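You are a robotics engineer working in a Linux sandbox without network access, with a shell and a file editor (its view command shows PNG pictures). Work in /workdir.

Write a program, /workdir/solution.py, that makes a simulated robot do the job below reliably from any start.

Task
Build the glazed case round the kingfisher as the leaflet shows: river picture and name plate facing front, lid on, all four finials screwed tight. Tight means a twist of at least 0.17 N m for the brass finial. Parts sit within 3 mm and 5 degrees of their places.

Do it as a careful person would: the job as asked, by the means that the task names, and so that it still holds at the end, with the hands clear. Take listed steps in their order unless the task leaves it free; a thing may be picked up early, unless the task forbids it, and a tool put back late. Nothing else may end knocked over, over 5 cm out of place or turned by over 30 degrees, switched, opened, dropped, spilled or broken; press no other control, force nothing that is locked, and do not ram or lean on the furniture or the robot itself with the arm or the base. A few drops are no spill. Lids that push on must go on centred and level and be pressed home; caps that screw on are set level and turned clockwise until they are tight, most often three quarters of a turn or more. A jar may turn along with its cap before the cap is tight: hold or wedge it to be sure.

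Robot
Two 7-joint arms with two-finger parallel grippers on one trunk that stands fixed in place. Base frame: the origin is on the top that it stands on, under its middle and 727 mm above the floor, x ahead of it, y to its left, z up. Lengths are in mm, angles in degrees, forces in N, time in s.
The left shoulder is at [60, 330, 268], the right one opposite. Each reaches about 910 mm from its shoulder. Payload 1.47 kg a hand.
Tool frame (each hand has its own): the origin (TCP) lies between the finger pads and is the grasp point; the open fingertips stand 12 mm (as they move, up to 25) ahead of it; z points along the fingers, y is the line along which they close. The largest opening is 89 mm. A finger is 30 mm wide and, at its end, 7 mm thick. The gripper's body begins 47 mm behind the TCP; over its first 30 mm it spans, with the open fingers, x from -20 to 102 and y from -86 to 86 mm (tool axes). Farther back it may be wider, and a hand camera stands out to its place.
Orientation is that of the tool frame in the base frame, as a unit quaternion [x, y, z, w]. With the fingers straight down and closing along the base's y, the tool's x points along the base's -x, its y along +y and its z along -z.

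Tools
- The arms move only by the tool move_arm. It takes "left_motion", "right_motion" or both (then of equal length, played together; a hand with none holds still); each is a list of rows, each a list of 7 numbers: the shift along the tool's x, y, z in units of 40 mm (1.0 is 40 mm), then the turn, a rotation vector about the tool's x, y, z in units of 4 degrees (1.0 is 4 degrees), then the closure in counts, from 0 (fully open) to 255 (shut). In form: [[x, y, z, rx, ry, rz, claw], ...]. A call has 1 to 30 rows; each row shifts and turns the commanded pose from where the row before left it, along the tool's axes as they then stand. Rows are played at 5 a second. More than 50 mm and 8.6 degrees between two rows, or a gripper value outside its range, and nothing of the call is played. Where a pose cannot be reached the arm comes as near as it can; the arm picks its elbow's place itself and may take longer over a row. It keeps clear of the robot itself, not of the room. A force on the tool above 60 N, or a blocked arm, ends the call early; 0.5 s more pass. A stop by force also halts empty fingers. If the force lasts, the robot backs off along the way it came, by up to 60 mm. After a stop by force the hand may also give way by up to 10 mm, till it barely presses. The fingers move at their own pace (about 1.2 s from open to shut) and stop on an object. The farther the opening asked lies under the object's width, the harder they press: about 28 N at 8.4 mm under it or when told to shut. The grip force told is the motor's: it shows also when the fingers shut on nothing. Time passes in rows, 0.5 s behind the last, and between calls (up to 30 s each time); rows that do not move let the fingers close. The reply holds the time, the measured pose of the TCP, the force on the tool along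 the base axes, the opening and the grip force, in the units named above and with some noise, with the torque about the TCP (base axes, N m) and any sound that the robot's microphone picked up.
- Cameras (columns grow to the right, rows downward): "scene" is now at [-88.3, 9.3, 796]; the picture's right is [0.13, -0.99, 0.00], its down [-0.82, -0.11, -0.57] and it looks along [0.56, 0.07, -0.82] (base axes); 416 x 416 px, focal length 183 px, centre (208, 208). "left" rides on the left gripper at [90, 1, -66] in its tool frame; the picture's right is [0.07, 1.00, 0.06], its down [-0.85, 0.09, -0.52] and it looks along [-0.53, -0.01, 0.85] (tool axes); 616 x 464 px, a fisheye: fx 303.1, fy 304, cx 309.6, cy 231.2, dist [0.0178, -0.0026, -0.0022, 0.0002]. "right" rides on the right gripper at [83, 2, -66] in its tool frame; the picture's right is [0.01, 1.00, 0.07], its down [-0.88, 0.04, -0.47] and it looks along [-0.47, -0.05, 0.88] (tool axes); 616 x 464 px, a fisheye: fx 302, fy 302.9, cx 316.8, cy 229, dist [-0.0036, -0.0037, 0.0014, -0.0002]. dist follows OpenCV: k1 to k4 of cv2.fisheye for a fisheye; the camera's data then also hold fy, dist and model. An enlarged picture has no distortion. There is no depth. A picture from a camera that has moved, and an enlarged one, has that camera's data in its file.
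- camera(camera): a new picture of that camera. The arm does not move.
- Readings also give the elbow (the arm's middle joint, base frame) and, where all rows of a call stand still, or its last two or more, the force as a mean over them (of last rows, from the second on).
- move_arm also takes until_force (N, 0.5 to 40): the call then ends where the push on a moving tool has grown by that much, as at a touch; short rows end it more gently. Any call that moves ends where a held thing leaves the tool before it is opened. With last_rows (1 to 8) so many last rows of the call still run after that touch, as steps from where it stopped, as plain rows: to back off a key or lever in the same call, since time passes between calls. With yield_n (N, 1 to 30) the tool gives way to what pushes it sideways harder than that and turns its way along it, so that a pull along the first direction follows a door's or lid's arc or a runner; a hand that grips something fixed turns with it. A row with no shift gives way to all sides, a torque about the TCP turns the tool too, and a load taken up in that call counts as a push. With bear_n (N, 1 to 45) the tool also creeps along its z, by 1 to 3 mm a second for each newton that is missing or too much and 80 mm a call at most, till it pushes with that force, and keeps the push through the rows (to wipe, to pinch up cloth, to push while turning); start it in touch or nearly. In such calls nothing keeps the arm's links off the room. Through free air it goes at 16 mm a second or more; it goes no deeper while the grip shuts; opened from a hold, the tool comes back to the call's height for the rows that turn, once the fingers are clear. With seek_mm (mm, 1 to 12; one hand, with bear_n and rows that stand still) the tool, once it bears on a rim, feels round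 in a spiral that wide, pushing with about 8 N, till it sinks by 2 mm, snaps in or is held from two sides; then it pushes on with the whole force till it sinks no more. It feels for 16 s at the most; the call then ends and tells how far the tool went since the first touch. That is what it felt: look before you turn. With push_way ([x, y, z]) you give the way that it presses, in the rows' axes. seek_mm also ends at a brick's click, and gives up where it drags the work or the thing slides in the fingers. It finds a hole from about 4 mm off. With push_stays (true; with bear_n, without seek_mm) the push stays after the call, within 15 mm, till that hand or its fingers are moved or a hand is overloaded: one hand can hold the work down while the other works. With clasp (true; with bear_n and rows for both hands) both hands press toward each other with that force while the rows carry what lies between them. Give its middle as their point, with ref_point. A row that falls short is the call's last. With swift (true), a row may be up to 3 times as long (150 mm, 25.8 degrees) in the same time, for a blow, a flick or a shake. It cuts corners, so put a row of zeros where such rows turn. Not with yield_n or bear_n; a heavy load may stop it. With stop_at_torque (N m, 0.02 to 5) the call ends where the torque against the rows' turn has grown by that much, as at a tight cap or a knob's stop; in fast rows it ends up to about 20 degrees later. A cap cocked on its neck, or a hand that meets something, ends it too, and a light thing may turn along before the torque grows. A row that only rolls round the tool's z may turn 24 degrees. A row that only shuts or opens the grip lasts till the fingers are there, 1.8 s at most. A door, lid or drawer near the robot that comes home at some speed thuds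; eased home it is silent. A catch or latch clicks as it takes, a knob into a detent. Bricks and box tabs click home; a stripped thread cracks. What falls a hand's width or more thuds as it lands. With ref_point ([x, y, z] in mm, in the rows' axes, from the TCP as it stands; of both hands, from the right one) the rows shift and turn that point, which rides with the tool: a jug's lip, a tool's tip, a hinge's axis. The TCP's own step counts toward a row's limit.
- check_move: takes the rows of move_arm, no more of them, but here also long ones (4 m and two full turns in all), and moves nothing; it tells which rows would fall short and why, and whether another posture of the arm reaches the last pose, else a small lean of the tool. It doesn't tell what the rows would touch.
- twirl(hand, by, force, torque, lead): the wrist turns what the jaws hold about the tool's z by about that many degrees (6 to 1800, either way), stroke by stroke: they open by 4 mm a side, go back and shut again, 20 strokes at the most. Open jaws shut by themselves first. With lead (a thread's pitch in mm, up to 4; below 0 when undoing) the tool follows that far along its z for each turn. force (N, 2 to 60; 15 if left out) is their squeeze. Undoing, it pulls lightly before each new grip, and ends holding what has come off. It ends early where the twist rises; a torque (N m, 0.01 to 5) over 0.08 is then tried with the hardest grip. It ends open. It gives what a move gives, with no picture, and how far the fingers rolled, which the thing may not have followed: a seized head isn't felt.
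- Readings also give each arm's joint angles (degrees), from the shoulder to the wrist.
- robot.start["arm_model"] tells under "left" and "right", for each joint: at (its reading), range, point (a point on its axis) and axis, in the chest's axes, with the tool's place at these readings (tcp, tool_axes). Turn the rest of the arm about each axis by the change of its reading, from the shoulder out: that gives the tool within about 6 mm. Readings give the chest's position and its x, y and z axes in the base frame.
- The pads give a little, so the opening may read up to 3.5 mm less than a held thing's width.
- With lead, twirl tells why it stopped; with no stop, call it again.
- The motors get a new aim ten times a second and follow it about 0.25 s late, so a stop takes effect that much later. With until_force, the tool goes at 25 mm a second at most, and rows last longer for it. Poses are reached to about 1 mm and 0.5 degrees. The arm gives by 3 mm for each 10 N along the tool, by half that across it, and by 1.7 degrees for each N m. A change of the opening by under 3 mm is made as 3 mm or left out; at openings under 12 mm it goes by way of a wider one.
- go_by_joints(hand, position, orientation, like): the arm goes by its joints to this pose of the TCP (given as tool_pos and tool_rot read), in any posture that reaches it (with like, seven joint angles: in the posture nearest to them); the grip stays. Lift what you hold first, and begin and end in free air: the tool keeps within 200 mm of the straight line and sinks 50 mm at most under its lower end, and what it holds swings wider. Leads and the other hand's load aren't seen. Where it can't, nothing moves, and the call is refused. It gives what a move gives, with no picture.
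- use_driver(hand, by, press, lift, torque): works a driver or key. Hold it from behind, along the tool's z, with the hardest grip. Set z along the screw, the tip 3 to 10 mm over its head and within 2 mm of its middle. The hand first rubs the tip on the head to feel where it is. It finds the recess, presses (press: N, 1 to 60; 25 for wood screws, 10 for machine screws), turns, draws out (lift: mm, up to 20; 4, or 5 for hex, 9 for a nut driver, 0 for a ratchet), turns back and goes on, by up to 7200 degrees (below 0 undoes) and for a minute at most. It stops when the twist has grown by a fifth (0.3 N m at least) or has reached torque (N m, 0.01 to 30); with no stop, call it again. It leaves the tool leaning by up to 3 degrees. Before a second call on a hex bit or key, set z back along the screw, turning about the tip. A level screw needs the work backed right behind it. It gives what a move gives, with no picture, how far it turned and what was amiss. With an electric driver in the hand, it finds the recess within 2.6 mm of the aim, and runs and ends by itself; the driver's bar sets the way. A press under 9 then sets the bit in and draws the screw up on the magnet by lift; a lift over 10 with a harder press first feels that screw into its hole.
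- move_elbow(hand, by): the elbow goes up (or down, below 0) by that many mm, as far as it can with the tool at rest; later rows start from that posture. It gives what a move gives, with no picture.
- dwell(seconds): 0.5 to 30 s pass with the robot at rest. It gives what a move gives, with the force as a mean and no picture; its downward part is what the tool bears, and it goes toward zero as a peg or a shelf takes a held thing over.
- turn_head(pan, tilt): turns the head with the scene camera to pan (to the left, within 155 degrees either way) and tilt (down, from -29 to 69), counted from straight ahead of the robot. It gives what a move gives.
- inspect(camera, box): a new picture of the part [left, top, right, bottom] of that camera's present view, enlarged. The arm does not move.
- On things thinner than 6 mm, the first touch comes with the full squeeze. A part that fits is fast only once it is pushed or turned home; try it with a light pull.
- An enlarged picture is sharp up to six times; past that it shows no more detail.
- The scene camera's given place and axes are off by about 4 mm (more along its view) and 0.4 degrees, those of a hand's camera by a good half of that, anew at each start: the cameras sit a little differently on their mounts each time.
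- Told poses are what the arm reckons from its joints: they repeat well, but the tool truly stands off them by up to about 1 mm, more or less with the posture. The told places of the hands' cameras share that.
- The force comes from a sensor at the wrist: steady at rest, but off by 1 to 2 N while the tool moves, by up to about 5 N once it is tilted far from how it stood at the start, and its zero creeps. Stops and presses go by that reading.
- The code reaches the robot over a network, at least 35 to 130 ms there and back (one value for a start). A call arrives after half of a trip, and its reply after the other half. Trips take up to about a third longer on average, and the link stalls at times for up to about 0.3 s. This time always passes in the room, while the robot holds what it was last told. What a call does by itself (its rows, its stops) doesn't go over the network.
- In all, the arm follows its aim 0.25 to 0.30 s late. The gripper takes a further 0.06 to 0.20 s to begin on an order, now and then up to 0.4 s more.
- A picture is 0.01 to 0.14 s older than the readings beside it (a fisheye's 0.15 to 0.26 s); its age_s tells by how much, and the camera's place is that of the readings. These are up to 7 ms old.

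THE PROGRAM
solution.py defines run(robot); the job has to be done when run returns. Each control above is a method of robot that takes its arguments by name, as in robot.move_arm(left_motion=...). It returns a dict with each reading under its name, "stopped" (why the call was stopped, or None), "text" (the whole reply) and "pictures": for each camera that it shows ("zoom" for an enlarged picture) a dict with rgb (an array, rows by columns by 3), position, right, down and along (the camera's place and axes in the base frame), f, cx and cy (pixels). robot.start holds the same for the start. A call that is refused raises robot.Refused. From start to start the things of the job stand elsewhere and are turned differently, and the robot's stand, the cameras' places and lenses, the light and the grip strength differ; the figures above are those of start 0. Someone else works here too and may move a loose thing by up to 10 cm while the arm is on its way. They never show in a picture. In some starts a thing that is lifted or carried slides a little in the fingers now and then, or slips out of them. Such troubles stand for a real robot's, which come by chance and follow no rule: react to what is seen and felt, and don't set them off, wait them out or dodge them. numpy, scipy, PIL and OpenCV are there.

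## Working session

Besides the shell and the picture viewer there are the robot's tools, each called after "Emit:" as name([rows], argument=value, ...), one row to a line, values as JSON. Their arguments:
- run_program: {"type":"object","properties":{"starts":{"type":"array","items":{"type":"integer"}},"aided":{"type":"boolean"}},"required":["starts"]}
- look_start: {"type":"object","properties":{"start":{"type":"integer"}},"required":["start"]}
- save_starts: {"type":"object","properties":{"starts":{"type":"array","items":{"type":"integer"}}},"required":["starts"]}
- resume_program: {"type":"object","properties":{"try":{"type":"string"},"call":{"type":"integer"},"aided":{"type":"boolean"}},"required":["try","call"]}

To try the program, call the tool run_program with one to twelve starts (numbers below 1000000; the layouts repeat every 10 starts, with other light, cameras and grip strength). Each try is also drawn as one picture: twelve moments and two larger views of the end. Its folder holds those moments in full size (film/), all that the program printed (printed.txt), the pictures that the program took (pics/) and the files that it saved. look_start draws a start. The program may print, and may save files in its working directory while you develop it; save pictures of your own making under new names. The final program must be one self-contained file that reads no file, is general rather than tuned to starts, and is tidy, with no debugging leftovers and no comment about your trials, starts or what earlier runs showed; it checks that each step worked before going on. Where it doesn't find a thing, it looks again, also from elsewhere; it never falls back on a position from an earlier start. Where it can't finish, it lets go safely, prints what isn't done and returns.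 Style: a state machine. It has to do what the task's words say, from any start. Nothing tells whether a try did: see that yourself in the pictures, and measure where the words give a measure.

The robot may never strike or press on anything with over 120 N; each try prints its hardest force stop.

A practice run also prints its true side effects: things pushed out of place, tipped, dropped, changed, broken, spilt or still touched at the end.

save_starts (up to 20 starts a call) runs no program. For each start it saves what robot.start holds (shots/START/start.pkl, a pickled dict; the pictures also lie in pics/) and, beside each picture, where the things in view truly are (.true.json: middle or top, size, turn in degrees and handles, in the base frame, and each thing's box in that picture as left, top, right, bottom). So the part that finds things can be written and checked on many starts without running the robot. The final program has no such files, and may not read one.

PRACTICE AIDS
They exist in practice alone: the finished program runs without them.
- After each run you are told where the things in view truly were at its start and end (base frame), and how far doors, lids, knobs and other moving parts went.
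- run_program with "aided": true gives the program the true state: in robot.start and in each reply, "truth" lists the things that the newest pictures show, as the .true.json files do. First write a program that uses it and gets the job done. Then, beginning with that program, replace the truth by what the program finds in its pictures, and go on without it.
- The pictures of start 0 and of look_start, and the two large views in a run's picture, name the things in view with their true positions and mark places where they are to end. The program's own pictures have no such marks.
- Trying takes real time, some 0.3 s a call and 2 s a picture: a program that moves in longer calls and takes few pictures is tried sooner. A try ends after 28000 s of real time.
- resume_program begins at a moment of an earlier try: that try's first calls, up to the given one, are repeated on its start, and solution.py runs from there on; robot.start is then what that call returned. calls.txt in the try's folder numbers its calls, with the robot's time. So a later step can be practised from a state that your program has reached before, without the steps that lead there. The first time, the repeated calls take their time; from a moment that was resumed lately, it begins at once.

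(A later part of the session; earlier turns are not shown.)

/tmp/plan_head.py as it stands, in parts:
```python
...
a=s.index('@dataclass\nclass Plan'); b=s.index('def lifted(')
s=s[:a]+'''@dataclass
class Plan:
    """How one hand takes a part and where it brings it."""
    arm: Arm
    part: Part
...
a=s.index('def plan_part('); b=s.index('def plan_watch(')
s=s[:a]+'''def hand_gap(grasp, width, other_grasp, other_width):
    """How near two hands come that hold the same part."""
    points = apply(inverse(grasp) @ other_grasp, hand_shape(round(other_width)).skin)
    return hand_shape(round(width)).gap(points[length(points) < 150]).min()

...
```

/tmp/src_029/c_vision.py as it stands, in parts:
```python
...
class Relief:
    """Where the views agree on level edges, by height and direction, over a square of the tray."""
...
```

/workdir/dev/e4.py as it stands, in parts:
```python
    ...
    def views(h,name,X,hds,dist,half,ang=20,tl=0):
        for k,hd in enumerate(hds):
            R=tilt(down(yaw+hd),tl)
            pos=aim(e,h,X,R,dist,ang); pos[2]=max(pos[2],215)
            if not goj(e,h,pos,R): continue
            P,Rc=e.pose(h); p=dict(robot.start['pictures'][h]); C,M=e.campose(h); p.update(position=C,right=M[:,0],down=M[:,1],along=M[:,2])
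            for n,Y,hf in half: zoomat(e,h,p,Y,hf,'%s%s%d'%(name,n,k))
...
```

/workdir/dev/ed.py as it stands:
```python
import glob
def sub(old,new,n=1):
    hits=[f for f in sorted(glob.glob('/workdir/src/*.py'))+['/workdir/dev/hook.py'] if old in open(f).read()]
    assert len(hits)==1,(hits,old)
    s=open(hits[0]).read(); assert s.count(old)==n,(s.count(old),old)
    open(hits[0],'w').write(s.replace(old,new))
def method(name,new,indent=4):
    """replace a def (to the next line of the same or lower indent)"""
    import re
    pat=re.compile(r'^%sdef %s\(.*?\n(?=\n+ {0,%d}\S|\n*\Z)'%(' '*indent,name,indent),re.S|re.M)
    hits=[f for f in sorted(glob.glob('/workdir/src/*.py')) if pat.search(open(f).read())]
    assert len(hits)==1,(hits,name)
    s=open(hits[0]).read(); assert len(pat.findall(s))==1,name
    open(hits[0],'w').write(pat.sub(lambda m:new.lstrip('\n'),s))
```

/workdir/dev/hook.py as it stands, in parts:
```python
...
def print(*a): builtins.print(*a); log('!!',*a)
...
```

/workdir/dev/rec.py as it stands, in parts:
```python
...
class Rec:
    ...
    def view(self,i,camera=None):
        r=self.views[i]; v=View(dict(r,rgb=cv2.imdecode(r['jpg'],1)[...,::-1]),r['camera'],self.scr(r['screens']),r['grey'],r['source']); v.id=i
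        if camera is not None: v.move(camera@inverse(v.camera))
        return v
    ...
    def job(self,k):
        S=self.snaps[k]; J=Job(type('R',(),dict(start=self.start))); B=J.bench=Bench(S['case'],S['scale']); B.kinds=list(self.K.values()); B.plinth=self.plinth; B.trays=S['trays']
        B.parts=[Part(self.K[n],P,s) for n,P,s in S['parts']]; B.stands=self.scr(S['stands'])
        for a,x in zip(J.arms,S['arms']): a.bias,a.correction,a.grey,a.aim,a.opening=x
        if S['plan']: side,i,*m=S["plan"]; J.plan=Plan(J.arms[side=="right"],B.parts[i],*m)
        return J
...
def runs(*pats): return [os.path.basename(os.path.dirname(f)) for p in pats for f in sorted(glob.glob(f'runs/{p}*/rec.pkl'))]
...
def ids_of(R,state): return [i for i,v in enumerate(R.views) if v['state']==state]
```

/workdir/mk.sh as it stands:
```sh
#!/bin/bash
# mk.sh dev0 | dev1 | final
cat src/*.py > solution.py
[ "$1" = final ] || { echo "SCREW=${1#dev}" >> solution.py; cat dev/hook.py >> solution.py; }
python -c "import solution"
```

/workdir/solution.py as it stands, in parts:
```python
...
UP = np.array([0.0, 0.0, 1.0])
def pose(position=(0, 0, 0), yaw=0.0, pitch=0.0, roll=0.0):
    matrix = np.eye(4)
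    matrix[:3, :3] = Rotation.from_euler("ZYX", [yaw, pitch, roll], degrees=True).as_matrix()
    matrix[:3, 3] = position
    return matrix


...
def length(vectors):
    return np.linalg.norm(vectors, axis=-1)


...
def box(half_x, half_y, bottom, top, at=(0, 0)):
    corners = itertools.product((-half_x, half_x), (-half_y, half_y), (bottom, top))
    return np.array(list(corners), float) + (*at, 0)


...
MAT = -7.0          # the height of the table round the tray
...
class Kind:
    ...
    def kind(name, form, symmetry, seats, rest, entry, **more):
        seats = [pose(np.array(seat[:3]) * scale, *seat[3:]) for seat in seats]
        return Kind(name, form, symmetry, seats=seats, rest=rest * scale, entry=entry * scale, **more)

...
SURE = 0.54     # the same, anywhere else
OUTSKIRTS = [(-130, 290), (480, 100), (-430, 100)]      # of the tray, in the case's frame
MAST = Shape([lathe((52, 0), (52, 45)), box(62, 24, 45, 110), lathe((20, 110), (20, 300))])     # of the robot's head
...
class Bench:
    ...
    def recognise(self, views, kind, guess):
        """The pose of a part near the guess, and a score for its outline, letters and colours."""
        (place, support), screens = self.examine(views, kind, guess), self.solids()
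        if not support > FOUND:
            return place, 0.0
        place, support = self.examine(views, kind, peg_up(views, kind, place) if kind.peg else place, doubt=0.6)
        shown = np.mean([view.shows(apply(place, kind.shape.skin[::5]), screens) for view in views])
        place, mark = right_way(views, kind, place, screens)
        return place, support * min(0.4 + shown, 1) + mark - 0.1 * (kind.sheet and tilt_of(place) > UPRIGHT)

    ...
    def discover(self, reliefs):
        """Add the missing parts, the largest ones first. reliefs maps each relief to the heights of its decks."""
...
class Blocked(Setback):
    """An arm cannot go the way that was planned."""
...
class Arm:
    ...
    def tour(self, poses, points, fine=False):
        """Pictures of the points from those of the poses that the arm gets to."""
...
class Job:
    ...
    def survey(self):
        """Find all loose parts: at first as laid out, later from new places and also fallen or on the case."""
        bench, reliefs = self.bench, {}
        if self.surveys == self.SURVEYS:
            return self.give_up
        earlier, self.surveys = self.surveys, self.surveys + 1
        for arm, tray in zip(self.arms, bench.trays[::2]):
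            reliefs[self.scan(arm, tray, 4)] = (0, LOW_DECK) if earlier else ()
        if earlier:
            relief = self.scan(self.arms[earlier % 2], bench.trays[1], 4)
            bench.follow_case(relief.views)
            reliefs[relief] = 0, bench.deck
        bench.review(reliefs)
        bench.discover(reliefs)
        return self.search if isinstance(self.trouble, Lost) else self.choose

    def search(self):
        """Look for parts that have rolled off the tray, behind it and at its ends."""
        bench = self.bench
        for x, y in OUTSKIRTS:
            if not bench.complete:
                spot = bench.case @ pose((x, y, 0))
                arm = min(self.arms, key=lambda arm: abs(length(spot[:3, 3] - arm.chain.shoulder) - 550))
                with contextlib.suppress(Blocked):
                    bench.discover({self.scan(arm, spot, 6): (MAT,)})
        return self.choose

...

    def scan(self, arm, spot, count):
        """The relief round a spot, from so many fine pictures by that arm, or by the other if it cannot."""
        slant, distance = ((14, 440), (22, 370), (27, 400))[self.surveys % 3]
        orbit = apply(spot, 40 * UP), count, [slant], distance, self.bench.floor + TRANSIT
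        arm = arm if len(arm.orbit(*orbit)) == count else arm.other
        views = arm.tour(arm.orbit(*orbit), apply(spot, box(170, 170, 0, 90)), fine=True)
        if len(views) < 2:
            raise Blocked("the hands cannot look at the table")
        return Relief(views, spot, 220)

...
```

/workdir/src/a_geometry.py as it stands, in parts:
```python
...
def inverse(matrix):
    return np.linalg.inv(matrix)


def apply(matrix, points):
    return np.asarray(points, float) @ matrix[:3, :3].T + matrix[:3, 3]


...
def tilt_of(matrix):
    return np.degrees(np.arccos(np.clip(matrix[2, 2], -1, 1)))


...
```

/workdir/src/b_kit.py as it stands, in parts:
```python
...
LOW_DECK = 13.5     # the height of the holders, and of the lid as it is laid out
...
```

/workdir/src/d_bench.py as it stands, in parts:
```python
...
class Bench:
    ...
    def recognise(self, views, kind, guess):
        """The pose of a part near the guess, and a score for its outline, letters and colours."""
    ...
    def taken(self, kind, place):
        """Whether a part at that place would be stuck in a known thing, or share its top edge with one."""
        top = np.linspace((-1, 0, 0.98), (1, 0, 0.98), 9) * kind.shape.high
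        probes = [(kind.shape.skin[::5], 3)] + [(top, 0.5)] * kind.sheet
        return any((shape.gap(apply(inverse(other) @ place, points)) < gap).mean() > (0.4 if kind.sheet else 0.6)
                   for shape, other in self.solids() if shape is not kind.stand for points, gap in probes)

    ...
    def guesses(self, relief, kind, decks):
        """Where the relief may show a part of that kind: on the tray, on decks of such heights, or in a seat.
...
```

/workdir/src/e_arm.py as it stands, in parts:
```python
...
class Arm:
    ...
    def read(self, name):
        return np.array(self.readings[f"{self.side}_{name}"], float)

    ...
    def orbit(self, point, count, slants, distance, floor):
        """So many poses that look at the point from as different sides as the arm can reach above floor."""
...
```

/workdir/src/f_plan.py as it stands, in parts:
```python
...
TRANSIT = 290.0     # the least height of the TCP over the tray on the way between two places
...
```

Emit:
run_program(starts=[112,102,101,100], aided=true)

```text
start 112: the program ran to its end; ended at 392 s after 374 calls; force stops 0; side effects: none; picture: runs/037_start112/film.png
truly, at the start (base frame, mm): case plinth middle [535.0, -4.0, 88.0], turned 54.0 degrees; grooved pillar middle [451.0, -179.0, 64.0], turned -118.0 degrees; grooved pillar middle [418.0, -217.0, 64.0], turned 58.0 degrees; grooved pillar middle [422.0, -136.0, 64.0], turned 148.0 degrees; grooved pillar middle [386.0, -184.0, 64.0], turned 119.0 degrees; painted backdrop middle [343.0, -106.0, 66.0], turned 54.0 degrees; narrow pane middle [257.0, -222.0, 66.0], turned 54.0 degrees; narrow pane middle [317.0, -266.0, 66.0], turned 54.0 degrees; wide pane middle [264.0, -94.0, 66.0], turned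 54.0 degrees; kingfisher middle [684.0, 100.0, 63.0], turned 54.0 degrees; reed tuft middle [736.0, 171.0, 53.0], turned 17.0 degrees; river pebble middle [775.0, 224.0, 20.0], turned 2.0 degrees; kingfisher name plate middle [385.0, -311.0, 19.0], turned -126.0 degrees; case lid middle [581.0, 275.0, 24.0], turned 54.0 degrees; brass finial middle [628.0, 126.0, 14.0], turned -109.0 degrees; brass finial middle [659.0, 172.0, 14.0], turned -97.0 degrees
truly, at the end (base frame, mm): case plinth middle [535.0, -4.0, 88.0], turned 54.0 degrees; grooved pillar middle [451.0, -179.0, 64.0], turned -118.0 degrees; grooved pillar middle [418.0, -217.0, 64.0], turned 58.0 degrees; grooved pillar middle [422.0, -136.0, 64.0], turned 148.0 degrees; grooved pillar middle [386.0, -184.0, 64.0], turned 119.0 degrees; painted backdrop middle [343.0, -106.0, 66.0], turned 54.0 degrees; narrow pane middle [257.0, -222.0, 66.0], turned 54.0 degrees; narrow pane middle [317.0, -266.0, 66.0], turned 54.0 degrees; wide pane middle [264.0, -94.0, 66.0], turned 54.0 degrees; kingfisher middle [684.0, 100.0, 63.0], turned 54.0 degrees; reed tuft middle [542.0, 53.0, 75.0], turned 128.0 degrees; river pebble middle [515.0, -38.0, 42.0], turned -78.0 degrees; kingfisher name plate middle [586.0, -42.0, 42.0], turned 54.0 degrees; case lid middle [581.0, 275.0, 24.0], turned 54.0 degrees; brass finial middle [628.0, 126.0, 14.0], turned -109.0 degrees; brass finial middle [659.0, 172.0, 14.0], turned -97.0 degrees
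phantoms [('name plate', -282, 128, -4, 83)]
The case is built and all four finials are tight.
sim 392 real 651 press None

start 102: the program ran to its end; ended at 384 s after 376 calls; force stops 0; side effects: none; picture: runs/037_start102/film.png
truly, at the start (base frame, mm): case plinth middle [535.0, -4.0, 88.0], turned 54.0 degrees; grooved pillar middle [451.0, -179.0, 64.0], turned -118.0 degrees; grooved pillar middle [418.0, -217.0, 64.0], turned 58.0 degrees; grooved pillar middle [422.0, -136.0, 64.0], turned 148.0 degrees; grooved pillar middle [386.0, -184.0, 64.0], turned 119.0 degrees; painted backdrop middle [343.0, -106.0, 66.0], turned 54.0 degrees; narrow pane middle [257.0, -222.0, 66.0], turned 54.0 degrees; narrow pane middle [317.0, -266.0, 66.0], turned 54.0 degrees; wide pane middle [264.0, -94.0, 66.0], turned 54.0 degrees; kingfisher middle [684.0, 100.0, 63.0], turned 54.0 degrees; reed tuft middle [736.0, 171.0, 53.0], turned 17.0 degrees; river pebble middle [775.0, 224.0, 20.0], turned 2.0 degrees; kingfisher name plate middle [385.0, -311.0, 19.0], turned -126.0 degrees; case lid middle [581.0, 275.0, 24.0], turned 54.0 degrees; brass finial middle [628.0, 126.0, 14.0], turned -109.0 degrees; brass finial middle [659.0, 172.0, 14.0], turned -97.0 degrees
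truly, at the end (base frame, mm): case plinth middle [535.0, -4.0, 88.0], turned 54.0 degrees; grooved pillar middle [451.0, -179.0, 64.0], turned -118.0 degrees; grooved pillar middle [418.0, -217.0, 64.0], turned 58.0 degrees; grooved pillar middle [422.0, -136.0, 64.0], turned 148.0 degrees; grooved pillar middle [386.0, -184.0, 64.0], turned 119.0 degrees; painted backdrop middle [343.0, -106.0, 66.0], turned 54.0 degrees; narrow pane middle [257.0, -222.0, 66.0], turned 54.0 degrees; narrow pane middle [317.0, -266.0, 66.0], turned 54.0 degrees; wide pane middle [264.0, -94.0, 66.0], turned 54.0 degrees; kingfisher middle [684.0, 100.0, 63.0], turned 54.0 degrees; reed tuft middle [542.0, 52.0, 75.0], turned 130.0 degrees; river pebble middle [515.0, -38.0, 42.0], turned -79.0 degrees; kingfisher name plate middle [586.0, -42.0, 42.0], turned 53.0 degrees; case lid middle [581.0, 275.0, 24.0], turned 54.0 degrees; brass finial middle [628.0, 126.0, 14.0], turned -109.0 degrees; brass finial middle [659.0, 172.0, 14.0], turned -97.0 degrees
phantoms [('name plate', -339, -94, -2, 64)]
The case is built and all four finials are tight.
sim 384 real 639 press None

start 101: the program ran to its end; ended at 370 s after 339 calls; force stops 0; side effects: none; picture: runs/037_start101/film.png
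truly, at the start (base frame, mm): case plinth middle [451.0, -5.0, 92.0], turned 37.0 degrees; grooved pillar middle [331.0, -140.0, 67.0], turned 130.0 degrees; grooved pillar middle [302.0, -178.0, 67.0], turned -144.0 degrees; grooved pillar middle [291.0, -109.0, 67.0], turned 124.0 degrees; grooved pillar middle [248.0, -163.0, 67.0], turned -15.0 degrees; painted backdrop middle [159.0, -13.0, 69.0], turned 37.0 degrees; narrow pane middle [114.0, -137.0, 69.0], turned 37.0 degrees; narrow pane middle [160.0, -198.0, 69.0], turned 37.0 degrees; wide pane middle [232.0, -48.0, 69.0], turned 37.0 degrees; kingfisher middle [629.0, 54.0, 66.0], turned 37.0 degrees; reed tuft middle [701.0, 109.0, 56.0], turned -52.0 degrees; river pebble middle [755.0, 149.0, 22.0], turned -162.0 degrees; kingfisher name plate middle [214.0, -263.0, 21.0], turned -145.0 degrees; case lid middle [579.0, 256.0, 26.0], turned 37.0 degrees; brass finial middle [584.0, 98.0, 16.0], turned -129.0 degrees; brass finial middle [611.0, 125.0, 16.0], turned -34.0 degrees
truly, at the end (base frame, mm): case plinth middle [451.0, -5.0, 92.0], turned 37.0 degrees; grooved pillar middle [331.0, -140.0, 67.0], turned 130.0 degrees; grooved pillar middle [302.0, -178.0, 67.0], turned -144.0 degrees; grooved pillar middle [291.0, -109.0, 67.0], turned 124.0 degrees; grooved pillar middle [248.0, -163.0, 67.0], turned -15.0 degrees; painted backdrop middle [159.0, -13.0, 69.0], turned 37.0 degrees; narrow pane middle [114.0, -137.0, 69.0], turned 37.0 degrees; narrow pane middle [160.0, -198.0, 69.0], turned 37.0 degrees; wide pane middle [232.0, -48.0, 69.0], turned 37.0 degrees; kingfisher middle [629.0, 54.0, 66.0], turned 37.0 degrees; reed tuft middle [475.0, 49.0, 78.0], turned 58.0 degrees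; river pebble middle [422.0, -32.0, 45.0], turned 118.0 degrees; kingfisher name plate middle [491.0, -57.0, 44.0], turned 37.0 degrees; case lid middle [579.0, 256.0, 26.0], turned 37.0 degrees; brass finial middle [584.0, 98.0, 16.0], turned -129.0 degrees; brass finial middle [611.0, 125.0, 16.0], turned -34.0 degrees
phantoms [('name plate', -304, -98, 3, 151)]
The case is built and all four finials are tight.
sim 370 real 548 press None

start 100: the program ran to its end; ended at 387 s after 374 calls; force stops 0; side effects: none; picture: runs/037_start100/film.png
truly, at the start (base frame, mm): case plinth middle [525.0, 31.0, 88.0], turned 58.0 degrees; grooved pillar middle [460.0, -137.0, 64.0], turned -18.0 degrees; grooved pillar middle [451.0, -173.0, 64.0], turned 106.0 degrees; grooved pillar middle [407.0, -124.0, 64.0], turned 135.0 degrees; grooved pillar middle [390.0, -159.0, 64.0], turned -119.0 degrees; painted backdrop middle [261.0, -78.0, 66.0], turned 58.0 degrees; narrow pane middle [263.0, -206.0, 66.0], turned 58.0 degrees; narrow pane middle [326.0, -246.0, 66.0], turned 58.0 degrees; wide pane middle [340.0, -84.0, 66.0], turned 58.0 degrees; kingfisher middle [666.0, 146.0, 63.0], turned 58.0 degrees; reed tuft middle [713.0, 221.0, 53.0], turned 19.0 degrees; river pebble middle [748.0, 276.0, 20.0], turned -65.0 degrees; kingfisher name plate middle [398.0, -286.0, 19.0], turned -122.0 degrees; case lid middle [551.0, 313.0, 24.0], turned 58.0 degrees; brass finial middle [596.0, 193.0, 14.0], turned 88.0 degrees; brass finial middle [631.0, 232.0, 14.0], turned -64.0 degrees
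truly, at the end (base frame, mm): case plinth middle [525.0, 31.0, 88.0], turned 58.0 degrees; grooved pillar middle [460.0, -137.0, 64.0], turned -18.0 degrees; grooved pillar middle [451.0, -173.0, 64.0], turned 106.0 degrees; grooved pillar middle [407.0, -124.0, 64.0], turned 135.0 degrees; grooved pillar middle [390.0, -159.0, 64.0], turned -119.0 degrees; painted backdrop middle [261.0, -78.0, 66.0], turned 58.0 degrees; narrow pane middle [263.0, -206.0, 66.0], turned 58.0 degrees; narrow pane middle [326.0, -246.0, 66.0], turned 58.0 degrees; wide pane middle [340.0, -84.0, 66.0], turned 58.0 degrees; kingfisher middle [666.0, 146.0, 63.0], turned 58.0 degrees; reed tuft middle [528.0, 89.0, 75.0], turned 136.0 degrees; river pebble middle [507.0, -4.0, 42.0], turned -135.0 degrees; kingfisher name plate middle [579.0, -3.0, 42.0], turned 57.0 degrees; case lid middle [551.0, 313.0, 24.0], turned 58.0 degrees; brass finial middle [596.0, 193.0, 14.0], turned 88.0 degrees; brass finial middle [631.0, 232.0, 14.0], turned -64.0 degrees
phantoms [('name plate', -241, 196, 2, 93)]
The case is built and all four finials are tight.
sim 387 real 622 press None
```

```bash
cd /workdir; grep -c "blocked" runs/037*/log.txt; for f in runs/0[12]*/log.txt; do grep -o "('nam', [-0-9]*, [-0-9]*, [-0-9]*, [0-9]\{2,3\})" $f | sed "s|^|$f |"; done; python - <<'E'
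exec(open('/workdir/dev/rec.py').read())
for n in runs('037'):
    R=Rec(n); print(n,[(R.views[i]['source'][0]) for i in ids_of(R,'search')])
E
```

```text
runs/037_start100/log.txt:0
runs/037_start101/log.txt:0
runs/037_start102/log.txt:0
runs/037_start112/log.txt:0
runs/023_start58/log.txt ('nam', -334, -38, 1, 57)
runs/023_start58/log.txt ('nam', -334, -38, -1, 57)
runs/023_start58/log.txt ('nam', -334, -37, 0, 56)
runs/023_start58/log.txt ('nam', -334, -39, 1, 57)
runs/023_start58/log.txt ('nam', -334, -38, -1, 57)
runs/023_start58/log.txt ('nam', -334, -38, -1, 57)
runs/023_start58/log.txt ('nam', -334, -38, 1, 58)
runs/023_start58/log.txt ('nam', -333, -37, -1, 57)
runs/023_start58/log.txt ('nam', -334, -37, -1, 57)
runs/023_start58/log.txt ('nam', -334, -37, -2, 56)
runs/023_start58/log.txt ('nam', -334, -37, -1, 57)
runs/023_start58/log.txt ('nam', -333, -37, -1, 57)
runs/023_start58/log.txt ('nam', -333, -37, 1, 58)
runs/023_start58/log.txt ('nam', -334, -37, 0, 57)
runs/023_start58/log.txt ('nam', -333, -37, 2, 63)
runs/023_start58/log.txt ('nam', -333, -37, 1, 58)
runs/023_start58/log.txt ('nam', -334, -36, -1, 57)
runs/023_start58/log.txt ('nam', -334, -36, -1, 57)
runs/023_start58/log.txt ('nam', -333, -37, 1, 58)
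runs/023_start60/log.txt ('nam', -336, -97, 4, 113)
runs/023_start60/log.txt ('nam', -79, -40, 37, 91)
runs/023_start60/log.txt ('nam', -79, -40, 37, 89)
runs/023_start7/log.txt ('nam', -335, -69, 5, 25)
037_start100 ['r', 'r', 'r', 'l', 'l', 'l', 'l']
037_start101 ['r', 'l', 'l']
037_start102 ['r', 'r', 'r', 'r', 'l', 'l', 'l']
037_start112 ['r', 'r', 'r', 'r', 'l', 'l', 'l']
```

```bash
cd /workdir && python - <<'E'
exec(open('/workdir/dev/rec.py').read())
for n in runs('028','029'):
    R=Rec(n); I=ids_of(R,'survey')
    if not R.snaps: continue
    groups=[''.join(R.views[i]['source'][0] for _,i in g) for _,g in itertools.groupby(enumerate(I),lambda x:x[1]-x[0])]
    J=R.job(0); B=J.bench
    cnt=[''.join(str(len(a.orbit(apply(B.case,(x,y,40)),4,[s],d,B.floor+TRANSIT))) for a in J.arms for s,d in((14,440),(22,370),(27,400))) for x,y in [(262,37),(0,37),(-262,37),(-100,240),(450,100),(-400,100)]]
    print(n[-12:],cnt,[len(g) for g in groups])
E
cat > dev/plate_test2.py <<'E'
exec(open('dev/rec.py').read())
R=Rec(sys.argv[1]); I=ids_of(R,'survey')
groups=[[i for _,i in g] for _,g in itertools.groupby(enumerate(I),lambda x:x[1]-x[0])]
J=R.job(0); B=J.bench; kind=B.kinds[0]; B.parts=[p for p in B.parts if p.kind is not kind]
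for I in groups[1:4]:
    if len(I)<12: continue
    out=[]
    for t,i in zip((0,2,1),(I[:4],I[4:8],I[8:12])):
        rel=Relief([R.view(k) for k in i],B.trays[t],220)
        for guess in B.guesses(rel,kind,(0,B.deck if t==1 else LOW_DECK)):
            P,s=B.recognise(rel.views,kind,guess)
            if s>.4 and not B.taken(kind,P): out.append((round(float(s),2),*apply(inverse(B.case),P[:3,3]).round().astype(int).tolist(),round(tilt_of(P))))
    print(sys.argv[1],sorted(out)[::-1][:5],flush=True)
E
(timeout 400 python dev/plate_test2.py 023_start58 & timeout 400 python dev/plate_test2.py 023_start60; wait)
```

```text
028_start100 ['444000', '444444', '444444', '444444', '044000', '444444'] [8, 12]
028_start101 ['444000', '444444', '444444', '444444', '022000', '444444'] [8]
028_start102 ['444000', '444444', '444444', '444444', '044000', '344444'] [8, 12, 36, 12, 12]
028_start103 ['444000', '444444', '444444', '444444', '024000', '444444'] [8]
028_start105 ['444000', '444444', '444444', '444444', '044000', '444444'] [8]
028_start108 ['444000', '444444', '444444', '444444', '044000', '444444'] [8, 12]
028_start109 ['444000', '444044', '444444', '444444', '444000', '044444'] [8, 12, 52]
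028_start116 ['444000', '444444', '444444', '444444', '044000', '444444'] [8, 12]
029_start102 ['444000', '444444', '444444', '444444', '044000', '344444'] [8, 12, 12, 12]
029_start106 ['444000', '444444', '444444', '444444', '044000', '444444'] [8, 12, 12, 12]
029_start107 ['444000', '444444', '444444', '444444', '044000', '444444'] [8, 12, 48, 12, 12, 12, 12]
029_start109 ['444000', '444044', '444444', '444444', '444000', '044444'] [8, 12, 12, 12]
029_start112 ['444000', '444444', '444444', '444444', '034000', '444444'] [8, 60]
029_start119 ['444000', '444044', '444444', '444444', '444000', '044444'] [8, 12]
029_start120 ['444000', '444444', '444444', '444444', '044000', '444444'] [8, 12, 12]
029_start121 ['444000', '444444', '444444', '444444', '002000', '444444'] [8]
023_start58 [(0.75, -334, -61, 16, 123), (0.75, -334, -61, 16, 122), (0.74, -334, -38, 1, 57), (0.54, -335, -63, 28, 141), (0.51, -236, 186, -2, 49)]
023_start60 [(1.14, -336, -97, 5, 113), (1.14, -336, -97, 4, 112), (0.77, -335, -93, 7, 91), (0.56, -332, -86, 36, 159), (0.55, 153, 105, 18, 149)]
023_start60 [(0.77, -79, -40, 37, 91), (0.71, -68, -35, 57, 162), (0.55, -332, 10, 39, 160), (0.54, -332, 82, 39, 148), (0.52, -344, -95, -3, 86)]
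023_start58 [(0.72, -333, -38, 1, 57), (0.71, -332, -61, 9, 115), (0.63, -333, -60, 14, 109), (0.5, -340, -72, 15, 131), (0.5, -341, -63, 28, 140)]
023_start60 [(0.66, -90, -73, 42, 84), (0.56, -328, -58, 20, 119), (0.54, -329, -74, 26, 161), (0.54, -331, 9, 43, 151), (0.54, -341, -98, -3, 84)]
023_start58 [(0.74, -333, -61, 10, 117), (0.73, -334, -37, -1, 56), (0.67, -334, -63, 12, 110), (0.53, -327, -94, -3, 85), (0.52, -332, 8, 38, 159)]
```

```bash
cd /workdir && python - <<'E'
exec(open('dev/ed.py').read())
method('scan','''
    def scan(self, first, spot):
        """The relief round a spot, from fine pictures by that arm, and by the other if it gets too few."""
        slant, distance = ((14, 440), (22, 370), (27, 400))[self.surveys % 3]
        views = []
        for arm in (first, first.other):
            if len(views) < 4:
                poses = arm.orbit(apply(spot, 40 * UP), 4, [slant], distance, self.bench.floor + TRANSIT)
                views += arm.tour(poses, apply(spot, box(170, 170, 0, 90)), fine=True)
        if len(views) < 2:
            raise Blocked("the hands cannot look at the table")
        return Relief(views, spot, 220)
''')
sub('self.scan(arm, tray, 4)','self.scan(arm, tray)')
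sub('bench.trays[1], 4)','bench.trays[1])')
method('search','''
    def search(self):
        """Look for parts that have rolled off the tray, behind it and at its ends."""
        bench = self.bench
        for x, y in OUTSKIRTS:
            if not bench.complete:
                with contextlib.suppress(Blocked):
                    bench.discover({self.scan(self.arms[self.surveys % 2], bench.case @ pose((x, y, 0))): (MAT,)})
        return self.choose
''')
sub('[(-130, 290), (480, 100), (-430, 100)]','[(-100, 250), (400, 130), (-380, 130)]')
sub('0.1 * (kind.sheet and tilt_of','0.1 * (kind.flat and tilt_of')
E
./mk.sh final; python dev/unused.py; awk 'length>120' solution.py; rm -rf /tmp/src_038; cp -r src /tmp/src_038; ./mk.sh dev1
```

```text
fn run
Traceback (most recent call last):
  File "<stdin>", line 2, in <module>
  File "<string>", line 12, in method
AssertionError: (['/workdir/src/c_vision.py', '/workdir/src/g_job.py'], 'scan')
```

```bash
cd /workdir && python - <<'E'
exec(open('dev/ed.py').read())
sub('def scan(self, arm, spot, count):','def look_over(self, arm, spot, count):')
method('look_over','''
    def look_over(self, spot, first):
        """The relief round a spot, from fine pictures by that arm, and by the other if it gets too few."""
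        slant, distance = ((14, 440), (22, 370), (27, 400))[self.surveys % 3]
        views = []
        for arm in (first, first.other):
            if len(views) < 4:
                poses = arm.orbit(apply(spot, 40 * UP), 4, [slant], distance, self.bench.floor + TRANSIT)
                views += arm.tour(poses, apply(spot, box(170, 170, 0, 90)), fine=True)
        if len(views) < 2:
            raise Blocked("the hands cannot look at the table")
        return Relief(views, spot, 220)
''')
sub('self.scan(arm, tray, 4)','self.look_over(tray, arm)')
sub('self.scan(self.arms[earlier % 2], bench.trays[1], 4)','self.look_over(bench.trays[1], self.arms[earlier % 2])')
sub('''        bench = self.bench
        for x, y in OUTSKIRTS:
            if not bench.complete:
                spot = bench.case @ pose((x, y, 0))
                arm = min(self.arms, key=lambda arm: abs(length(spot[:3, 3] - arm.chain.shoulder) - 550))
                with contextlib.suppress(Blocked):
                    bench.discover({self.scan(arm, spot, 6): (MAT,)})
''','''        bench, arm = self.bench, self.arms[self.surveys % 2]
        for x, y in OUTSKIRTS:
            if not bench.complete:
                with contextlib.suppress(Blocked):
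                    bench.discover({self.look_over(bench.case @ pose((x, y, 0)), arm): (MAT,)})
''')
sub('[(-130, 290), (480, 100), (-430, 100)]','[(-100, 250), (400, 130), (-380, 130)]')
sub('0.1 * (kind.sheet and tilt_of','0.1 * (kind.flat and tilt_of')
E
./mk.sh final; python dev/unused.py; awk 'length>120' solution.py; rm -rf /tmp/src_038; cp -r src /tmp/src_038; ./mk.sh dev1; df -h /workdir | tail -1
```

```text
fn run
/dev/vda        252G   23G   59G  29% /
```

Emit:
run_program(starts=[122,123,125,126,127,128,129,130])

```text
start 122: the program ran to its end; ended at 1720 s after 884 calls; force stops 0; side effects: none; picture: runs/038_start122/film.png
truly, at the start (base frame, mm): case plinth middle [535.0, -4.0, 88.0], turned 54.0 degrees; grooved pillar middle [451.0, -179.0, 64.0], turned -118.0 degrees; grooved pillar middle [418.0, -217.0, 64.0], turned 58.0 degrees; grooved pillar middle [422.0, -136.0, 64.0], turned 148.0 degrees; grooved pillar middle [386.0, -184.0, 64.0], turned 119.0 degrees; painted backdrop middle [343.0, -106.0, 66.0], turned 54.0 degrees; narrow pane middle [257.0, -222.0, 66.0], turned 54.0 degrees; narrow pane middle [317.0, -266.0, 66.0], turned 54.0 degrees; wide pane middle [264.0, -94.0, 66.0], turned 54.0 degrees; kingfisher middle [684.0, 100.0, 63.0], turned 54.0 degrees; reed tuft middle [736.0, 171.0, 53.0], turned 17.0 degrees; river pebble middle [775.0, 224.0, 20.0], turned 2.0 degrees; kingfisher name plate middle [385.0, -311.0, 19.0], turned -126.0 degrees; case lid middle [581.0, 275.0, 24.0], turned 54.0 degrees; brass finial middle [628.0, 126.0, 14.0], turned -109.0 degrees; brass finial middle [659.0, 172.0, 14.0], turned -97.0 degrees
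truly, at the end (base frame, mm): case plinth middle [534.0, -3.0, 88.0], turned 54.0 degrees; grooved pillar middle [442.0, -34.0, 95.0], turned -36.0 degrees; grooved pillar middle [520.0, -91.0, 95.0], turned 54.0 degrees; grooved pillar middle [536.0, 94.0, 95.0], turned 146.0 degrees; grooved pillar middle [614.0, 36.0, 95.0], turned 53.0 degrees; painted backdrop middle [489.0, 30.0, 97.0], turned 54.0 degrees; narrow pane middle [575.0, 66.0, 97.0], turned -37.0 degrees; narrow pane middle [481.0, -62.0, 97.0], turned -37.0 degrees; wide pane middle [567.0, -27.0, 97.0], turned 54.0 degrees; kingfisher middle [526.0, 0.0, 82.0], turned 53.0 degrees; reed tuft middle [541.0, 54.0, 75.0], turned 128.0 degrees; river pebble middle [514.0, -36.0, 42.0], turned -74.0 degrees; kingfisher name plate middle [586.0, -40.0, 42.0], turned 53.0 degrees; case lid middle [529.0, 1.0, 173.0], turned 54.0 degrees; brass finial middle [442.0, -33.0, 178.0], turned -72.0 degrees; brass finial middle [614.0, 37.0, 178.0], turned -47.0 degrees
The case is built and all four finials are tight.
sim 1720 real 3165 press None

start 123: the program ran to its end; ended at 1951 s after 1349 calls; force stops 0; side effects: none; picture: runs/038_start123/film.png
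truly, at the start (base frame, mm): case plinth middle [456.0, 20.0, 88.0], turned 39.0 degrees; grooved pillar middle [342.0, -144.0, 64.0], turned -153.0 degrees; grooved pillar middle [287.0, -189.0, 64.0], turned -102.0 degrees; grooved pillar middle [322.0, -98.0, 64.0], turned -154.0 degrees; grooved pillar middle [275.0, -111.0, 64.0], turned 77.0 degrees; painted backdrop middle [239.0, -33.0, 66.0], turned 39.0 degrees; narrow pane middle [124.0, -126.0, 66.0], turned 39.0 degrees; narrow pane middle [173.0, -186.0, 66.0], turned 39.0 degrees; wide pane middle [164.0, -1.0, 66.0], turned 39.0 degrees; kingfisher middle [630.0, 87.0, 63.0], turned 39.0 degrees; reed tuft middle [701.0, 144.0, 52.0], turned -152.0 degrees; river pebble middle [752.0, 187.0, 18.0], turned 150.0 degrees; kingfisher name plate middle [230.0, -248.0, 18.0], turned -141.0 degrees; case lid middle [572.0, 286.0, 22.0], turned 39.0 degrees; brass finial middle [553.0, 151.0, 12.0], turned 114.0 degrees; brass finial middle [630.0, 176.0, 12.0], turned -147.0 degrees
truly, at the end (base frame, mm): case plinth middle [455.0, 22.0, 88.0], turned 39.0 degrees; grooved pillar middle [419.0, -62.0, 95.0], turned -140.0 degrees; grooved pillar middle [357.0, 15.0, 95.0], turned -51.0 degrees; grooved pillar middle [546.0, 40.0, 95.0], turned 129.0 degrees; grooved pillar middle [483.0, 117.0, 95.0], turned 130.0 degrees; painted backdrop middle [420.0, 66.0, 97.0], turned 39.0 degrees; narrow pane middle [515.0, 79.0, 97.0], turned -51.0 degrees; narrow pane middle [388.0, -23.0, 97.0], turned 129.0 degrees; wide pane middle [482.0, -11.0, 97.0], turned 39.0 degrees; kingfisher middle [449.0, 25.0, 82.0], turned 41.0 degrees; reed tuft middle [478.0, 76.0, 75.0], turned -41.0 degrees; river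 pebble middle [427.0, -7.0, 41.0], turned -5.0 degrees; kingfisher name plate middle [496.0, -30.0, 41.0], turned 39.0 degrees; case lid middle [451.0, 27.0, 175.0], turned 39.0 degrees; brass finial middle [545.0, 40.0, 181.0], turned 95.0 degrees; brass finial middle [483.0, 117.0, 181.0], turned -123.0 degrees
verify: the pillar does not sit in its place
approach: go_by_joints was refused: it found no way there; nothing moved
choose: no reed tuft is to be seen
The case is built and all four finials are tight.
sim 1951 real 3756 press None

start 125: the program ran to its end; ended at 752 s after 1029 calls; force stops 0; side effects: none; picture: runs/038_start125/film.png
truly, at the start (base frame, mm): case plinth middle [436.0, 48.0, 91.0], turned 46.0 degrees; grooved pillar middle [362.0, -121.0, 67.0], turned -127.0 degrees; grooved pillar middle [306.0, -137.0, 67.0], turned -112.0 degrees; grooved pillar middle [316.0, -80.0, 67.0], turned 62.0 degrees; grooved pillar middle [266.0, -110.0, 67.0], turned -71.0 degrees; painted backdrop middle [233.0, -27.0, 69.0], turned 46.0 degrees; narrow pane middle [132.0, -130.0, 69.0], turned 46.0 degrees; narrow pane middle [186.0, -182.0, 69.0], turned 46.0 degrees; wide pane middle [157.0, -5.0, 69.0], turned 46.0 degrees; kingfisher middle [597.0, 131.0, 66.0], turned 46.0 degrees; reed tuft middle [658.0, 195.0, 56.0], turned -90.0 degrees; river pebble middle [704.0, 242.0, 23.0], turned 55.0 degrees; kingfisher name plate middle [248.0, -235.0, 23.0], turned -134.0 degrees; case lid middle [519.0, 317.0, 27.0], turned 46.0 degrees; brass finial middle [544.0, 177.0, 17.0], turned -32.0 degrees; brass finial middle [563.0, 208.0, 17.0], turned 5.0 degrees
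truly, at the end (base frame, mm): case plinth middle [436.0, 48.0, 91.0], turned 46.0 degrees; grooved pillar middle [362.0, -121.0, 67.0], turned -127.0 degrees; grooved pillar middle [306.0, -137.0, 67.0], turned -112.0 degrees; grooved pillar middle [316.0, -80.0, 67.0], turned 62.0 degrees; grooved pillar middle [266.0, -110.0, 67.0], turned -71.0 degrees; painted backdrop middle [233.0, -26.0, 69.0], turned 46.0 degrees; narrow pane middle [132.0, -130.0, 69.0], turned 46.0 degrees; narrow pane middle [186.0, -182.0, 69.0], turned 46.0 degrees; wide pane middle [156.0, -4.0, 69.0], turned 46.0 degrees; kingfisher middle [356.0, 309.0, 6.0], turned -27.0 degrees; reed tuft middle [451.0, 104.0, 78.0], turned 79.0 degrees; river pebble middle [411.0, 17.0, 46.0], turned 11.0 degrees; kingfisher name plate middle [482.0, 4.0, 45.0], turned 46.0 degrees; case lid middle [519.0, 318.0, 27.0], turned 46.0 degrees; brass finial middle [544.0, 177.0, 17.0], turned -32.0 degrees; brass finial middle [563.0, 208.0, 17.0], turned 5.0 degrees
lift: the part slipped out of the fingers
choose: no kingfisher is to be seen
choose: no hand can take the kingfisher to its place
choose: no hand can take the kingfisher to its place
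choose: no hand can take the kingfisher to its place
choose: no hand can take the kingfisher to its place
Not done: kingfisher x 1, pillar x 4, backdrop x 1, wide pane x 1, narrow pane x 2, lid x 1, finial x 4
sim 752 real 1382 press None

start 126: the program ran to its end; ended at 1776 s after 1034 calls; force stops 0; side effects: none; picture: runs/038_start126/film.png
truly, at the start (base frame, mm): case plinth middle [442.0, -10.0, 89.0], turned 39.0 degrees; grooved pillar middle [346.0, -169.0, 65.0], turned -145.0 degrees; grooved pillar middle [285.0, -215.0, 65.0], turned 55.0 degrees; grooved pillar middle [300.0, -129.0, 65.0], turned -116.0 degrees; grooved pillar middle [255.0, -148.0, 65.0], turned -37.0 degrees; painted backdrop middle [232.0, -61.0, 67.0], turned 39.0 degrees; narrow pane middle [120.0, -152.0, 67.0], turned 39.0 degrees; narrow pane middle [167.0, -210.0, 67.0], turned 39.0 degrees; wide pane middle [159.0, -30.0, 67.0], turned 39.0 degrees; kingfisher middle [612.0, 55.0, 64.0], turned 39.0 degrees; reed tuft middle [680.0, 111.0, 54.0], turned 41.0 degrees; river pebble middle [731.0, 152.0, 21.0], turned 66.0 degrees; kingfisher name plate middle [223.0, -270.0, 20.0], turned -141.0 degrees; case lid middle [555.0, 249.0, 25.0], turned 39.0 degrees; brass finial middle [564.0, 86.0, 15.0], turned 76.0 degrees; brass finial middle [612.0, 120.0, 15.0], turned -55.0 degrees
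truly, at the end (base frame, mm): case plinth middle [442.0, -9.0, 89.0], turned 39.0 degrees; grooved pillar middle [406.0, -91.0, 96.0], turned -51.0 degrees; grooved pillar middle [346.0, -16.0, 96.0], turned 38.0 degrees; grooved pillar middle [529.0, 8.0, 96.0], turned -48.0 degrees; grooved pillar middle [469.0, 84.0, 96.0], turned -51.0 degrees; painted backdrop middle [408.0, 34.0, 98.0], turned 39.0 degrees; narrow pane middle [499.0, 46.0, 98.0], turned 128.0 degrees; narrow pane middle [376.0, -54.0, 98.0], turned 128.0 degrees; wide pane middle [468.0, -41.0, 98.0], turned 39.0 degrees; kingfisher middle [435.0, -5.0, 82.0], turned 37.0 degrees; reed tuft middle [464.0, 44.0, 76.0], turned 141.0 degrees; river pebble middle [414.0, -37.0, 43.0], turned -10.0 degrees; kingfisher name plate middle [483.0, -59.0, 43.0], turned 39.0 degrees; case lid middle [438.0, -5.0, 173.0], turned 39.0 degrees; brass finial middle [346.0, -15.0, 179.0], turned 47.0 degrees; brass finial middle [406.0, -91.0, 179.0], turned -34.0 degrees
approach: the finial is not where it was
The case is built and all four finials are tight.
sim 1776 real 3257 press None

start 127: the program ran to its end; ended at 1956 s after 1233 calls; force stops 0; side effects: none; picture: runs/038_start127/film.png
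truly, at the start (base frame, mm): case plinth middle [445.0, 30.0, 90.0], turned 44.0 degrees; grooved pillar middle [356.0, -125.0, 67.0], turned -136.0 degrees; grooved pillar middle [331.0, -162.0, 67.0], turned 99.0 degrees; grooved pillar middle [310.0, -99.0, 67.0], turned -125.0 degrees; grooved pillar middle [271.0, -124.0, 67.0], turned 16.0 degrees; painted backdrop middle [241.0, -39.0, 68.0], turned 44.0 degrees; narrow pane middle [138.0, -140.0, 68.0], turned 44.0 degrees; narrow pane middle [190.0, -193.0, 68.0], turned 44.0 degrees; wide pane middle [165.0, -16.0, 68.0], turned 44.0 degrees; kingfisher middle [608.0, 109.0, 65.0], turned 44.0 degrees; reed tuft middle [671.0, 170.0, 55.0], turned 32.0 degrees; river pebble middle [718.0, 216.0, 23.0], turned 31.0 degrees; kingfisher name plate middle [250.0, -248.0, 22.0], turned -136.0 degrees; case lid middle [535.0, 296.0, 26.0], turned 44.0 degrees; brass finial middle [559.0, 163.0, 17.0], turned 159.0 degrees; brass finial middle [602.0, 188.0, 17.0], turned -10.0 degrees
truly, at the end (base frame, mm): case plinth middle [445.0, 30.0, 90.0], turned 44.0 degrees; grooved pillar middle [418.0, -54.0, 97.0], turned -135.0 degrees; grooved pillar middle [350.0, 15.0, 97.0], turned 134.0 degrees; grooved pillar middle [530.0, 57.0, 97.0], turned -44.0 degrees; grooved pillar middle [463.0, 125.0, 97.0], turned 45.0 degrees; painted backdrop middle [407.0, 70.0, 99.0], turned 44.0 degrees; narrow pane middle [496.0, 91.0, 99.0], turned -46.0 degrees; narrow pane middle [384.0, -20.0, 99.0], turned -46.0 degrees; wide pane middle [474.0, 2.0, 99.0], turned 44.0 degrees; kingfisher middle [438.0, 33.0, 84.0], turned 47.0 degrees; reed tuft middle [461.0, 85.0, 77.0], turned -164.0 degrees; river pebble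 middle [420.0, 0.0, 45.0], turned -127.0 degrees; kingfisher name plate middle [490.0, -15.0, 44.0], turned 44.0 degrees; case lid middle [441.0, 35.0, 175.0], turned 45.0 degrees; brass finial middle [462.0, 125.0, 180.0], turned 140.0 degrees; brass finial middle [530.0, 56.0, 180.0], turned -5.0 degrees
lift: the part slipped out of the fingers
lift: the part slipped out of the fingers
The case is built and all four finials are tight.
sim 1956 real 3660 press None

start 128: the program ran to its end; ended at 2114 s after 1359 calls; force stops 0; side effects: none; picture: runs/038_start128/film.png
truly, at the start (base frame, mm): case plinth middle [466.0, 7.0, 87.0], turned 47.0 degrees; grooved pillar middle [386.0, -151.0, 64.0], turned -133.0 degrees; grooved pillar middle [335.0, -218.0, 64.0], turned -47.0 degrees; grooved pillar middle [342.0, -111.0, 64.0], turned -133.0 degrees; grooved pillar middle [301.0, -179.0, 64.0], turned -87.0 degrees; painted backdrop middle [266.0, -73.0, 66.0], turned 47.0 degrees; narrow pane middle [169.0, -178.0, 66.0], turned 47.0 degrees; narrow pane middle [224.0, -228.0, 66.0], turned 47.0 degrees; wide pane middle [190.0, -53.0, 66.0], turned 47.0 degrees; kingfisher middle [623.0, 95.0, 63.0], turned 42.0 degrees; reed tuft middle [683.0, 159.0, 53.0], turned 3.0 degrees; river pebble middle [726.0, 207.0, 20.0], turned -99.0 degrees; kingfisher name plate middle [287.0, -280.0, 20.0], turned -133.0 degrees; case lid middle [540.0, 277.0, 24.0], turned 47.0 degrees; brass finial middle [569.0, 120.0, 14.0], turned 23.0 degrees; brass finial middle [601.0, 190.0, 14.0], turned -118.0 degrees
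truly, at the end (base frame, mm): case plinth middle [466.0, 8.0, 87.0], turned 47.0 degrees; grooved pillar middle [549.0, 38.0, 94.0], turned -40.0 degrees; grooved pillar middle [442.0, -77.0, 94.0], turned 48.0 degrees; grooved pillar middle [478.0, 103.0, 94.0], turned -132.0 degrees; grooved pillar middle [372.0, -13.0, 94.0], turned -43.0 degrees; painted backdrop middle [425.0, 45.0, 96.0], turned 48.0 degrees; narrow pane middle [514.0, 71.0, 96.0], turned 137.0 degrees; narrow pane middle [407.0, -45.0, 96.0], turned -42.0 degrees; wide pane middle [496.0, -19.0, 96.0], turned 47.0 degrees; kingfisher middle [459.0, 11.0, 81.0], turned 48.0 degrees; reed tuft middle [479.0, 63.0, 75.0], turned 104.0 degrees; river pebble middle [442.0, -24.0, 42.0], turned 105.0 degrees; kingfisher name plate middle [513.0, -36.0, 42.0], turned 48.0 degrees; case lid middle [461.0, 12.0, 171.0], turned 47.0 degrees; brass finial middle [442.0, -77.0, 177.0], turned 131.0 degrees; brass finial middle [478.0, 103.0, 177.0], turned 25.0 degrees
lift: the part slipped out of the fingers
lift: the part slipped out of the fingers
carry: the part slipped out of the fingers
The case is built and all four finials are tight.
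sim 2114 real 3653 press None

start 129: the program ran to its end; ended at 1845 s after 1183 calls; force stops 0; side effects: none; picture: runs/038_start129/film.png
truly, at the start (base frame, mm): case plinth middle [538.0, 124.0, 87.0], turned 76.0 degrees; grooved pillar middle [540.0, -74.0, 63.0], turned -115.0 degrees; grooved pillar middle [527.0, -143.0, 63.0], turned -13.0 degrees; grooved pillar middle [498.0, -53.0, 63.0], turned -87.0 degrees; grooved pillar middle [471.0, -99.0, 63.0], turned -39.0 degrees; painted backdrop middle [324.0, -63.0, 65.0], turned 76.0 degrees; narrow pane middle [366.0, -184.0, 65.0], turned 76.0 degrees; narrow pane middle [438.0, -202.0, 65.0], turned 76.0 degrees; wide pane middle [400.0, -44.0, 65.0], turned 76.0 degrees; kingfisher middle [635.0, 277.0, 62.0], turned 76.0 degrees; reed tuft middle [656.0, 363.0, 51.0], turned 155.0 degrees; river pebble middle [671.0, 426.0, 19.0], turned -143.0 degrees; kingfisher name plate middle [519.0, -216.0, 18.0], turned -104.0 degrees; case lid middle [473.0, 398.0, 22.0], turned 76.0 degrees; brass finial middle [578.0, 266.0, 13.0], turned -52.0 degrees; brass finial middle [573.0, 337.0, 13.0], turned 76.0 degrees
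truly, at the end (base frame, mm): case plinth middle [536.0, 125.0, 87.0], turned 76.0 degrees; grooved pillar middle [595.0, 192.0, 93.0], turned -104.0 degrees; grooved pillar middle [462.0, 62.0, 93.0], turned 75.0 degrees; grooved pillar middle [556.0, 39.0, 93.0], turned -15.0 degrees; grooved pillar middle [501.0, 215.0, 93.0], turned 73.0 degrees; painted backdrop middle [481.0, 138.0, 95.0], turned 76.0 degrees; narrow pane middle [549.0, 203.0, 95.0], turned 166.0 degrees; narrow pane middle [510.0, 50.0, 95.0], turned -14.0 degrees; wide pane middle [576.0, 115.0, 95.0], turned 75.0 degrees; kingfisher middle [529.0, 125.0, 80.0], turned 79.0 degrees; reed tuft middle [521.0, 180.0, 74.0], turned -26.0 degrees; river pebble middle [530.0, 86.0, 41.0], turned 171.0 degrees; kingfisher name plate middle [598.0, 110.0, 40.0], turned 75.0 degrees; case lid middle [528.0, 128.0, 171.0], turned 75.0 degrees; brass finial middle [462.0, 62.0, 177.0], turned -138.0 degrees; brass finial middle [595.0, 192.0, 177.0], turned 71.0 degrees
approach: the finial is not where it was
carry: the part slipped out of the fingers
The case is built and all four finials are tight.
sim 1845 real 3394 press None

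start 130: the program ran to its end; ended at 1605 s after 856 calls; force stops 0; side effects: none; picture: runs/038_start130/film.png
truly, at the start (base frame, mm): case plinth middle [525.0, 31.0, 88.0], turned 58.0 degrees; grooved pillar middle [460.0, -137.0, 64.0], turned -18.0 degrees; grooved pillar middle [451.0, -173.0, 64.0], turned 106.0 degrees; grooved pillar middle [407.0, -124.0, 64.0], turned 135.0 degrees; grooved pillar middle [390.0, -159.0, 64.0], turned -119.0 degrees; painted backdrop middle [261.0, -78.0, 66.0], turned 58.0 degrees; narrow pane middle [263.0, -206.0, 66.0], turned 58.0 degrees; narrow pane middle [326.0, -246.0, 66.0], turned 58.0 degrees; wide pane middle [340.0, -84.0, 66.0], turned 58.0 degrees; kingfisher middle [666.0, 146.0, 63.0], turned 58.0 degrees; reed tuft middle [713.0, 221.0, 53.0], turned 19.0 degrees; river pebble middle [748.0, 276.0, 20.0], turned -65.0 degrees; kingfisher name plate middle [398.0, -286.0, 19.0], turned -122.0 degrees; case lid middle [551.0, 313.0, 24.0], turned 58.0 degrees; brass finial middle [596.0, 193.0, 14.0], turned 88.0 degrees; brass finial middle [631.0, 232.0, 14.0], turned -64.0 degrees
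truly, at the end (base frame, mm): case plinth middle [525.0, 32.0, 88.0], turned 57.0 degrees; grooved pillar middle [516.0, -57.0, 95.0], turned -34.0 degrees; grooved pillar middle [435.0, -5.0, 95.0], turned 147.0 degrees; grooved pillar middle [603.0, 77.0, 95.0], turned 147.0 degrees; grooved pillar middle [521.0, 129.0, 95.0], turned -30.0 degrees; painted backdrop middle [479.0, 62.0, 97.0], turned 57.0 degrees; narrow pane middle [562.0, 103.0, 97.0], turned 147.0 degrees; narrow pane middle [476.0, -30.0, 97.0], turned -33.0 degrees; wide pane middle [559.0, 11.0, 97.0], turned 57.0 degrees; kingfisher middle [517.0, 33.0, 82.0], turned 58.0 degrees; reed tuft middle [529.0, 89.0, 75.0], turned 60.0 degrees; river pebble middle [507.0, -3.0, 42.0], turned -140.0 degrees; kingfisher name plate middle [579.0, -2.0, 42.0], turned 57.0 degrees; case lid middle [518.0, 37.0, 173.0], turned 57.0 degrees; brass finial middle [517.0, -57.0, 178.0], turned -25.0 degrees; brass finial middle [602.0, 76.0, 178.0], turned -150.0 degrees
The case is built and all four finials are tight.
sim 1605 real 3157 press None
```

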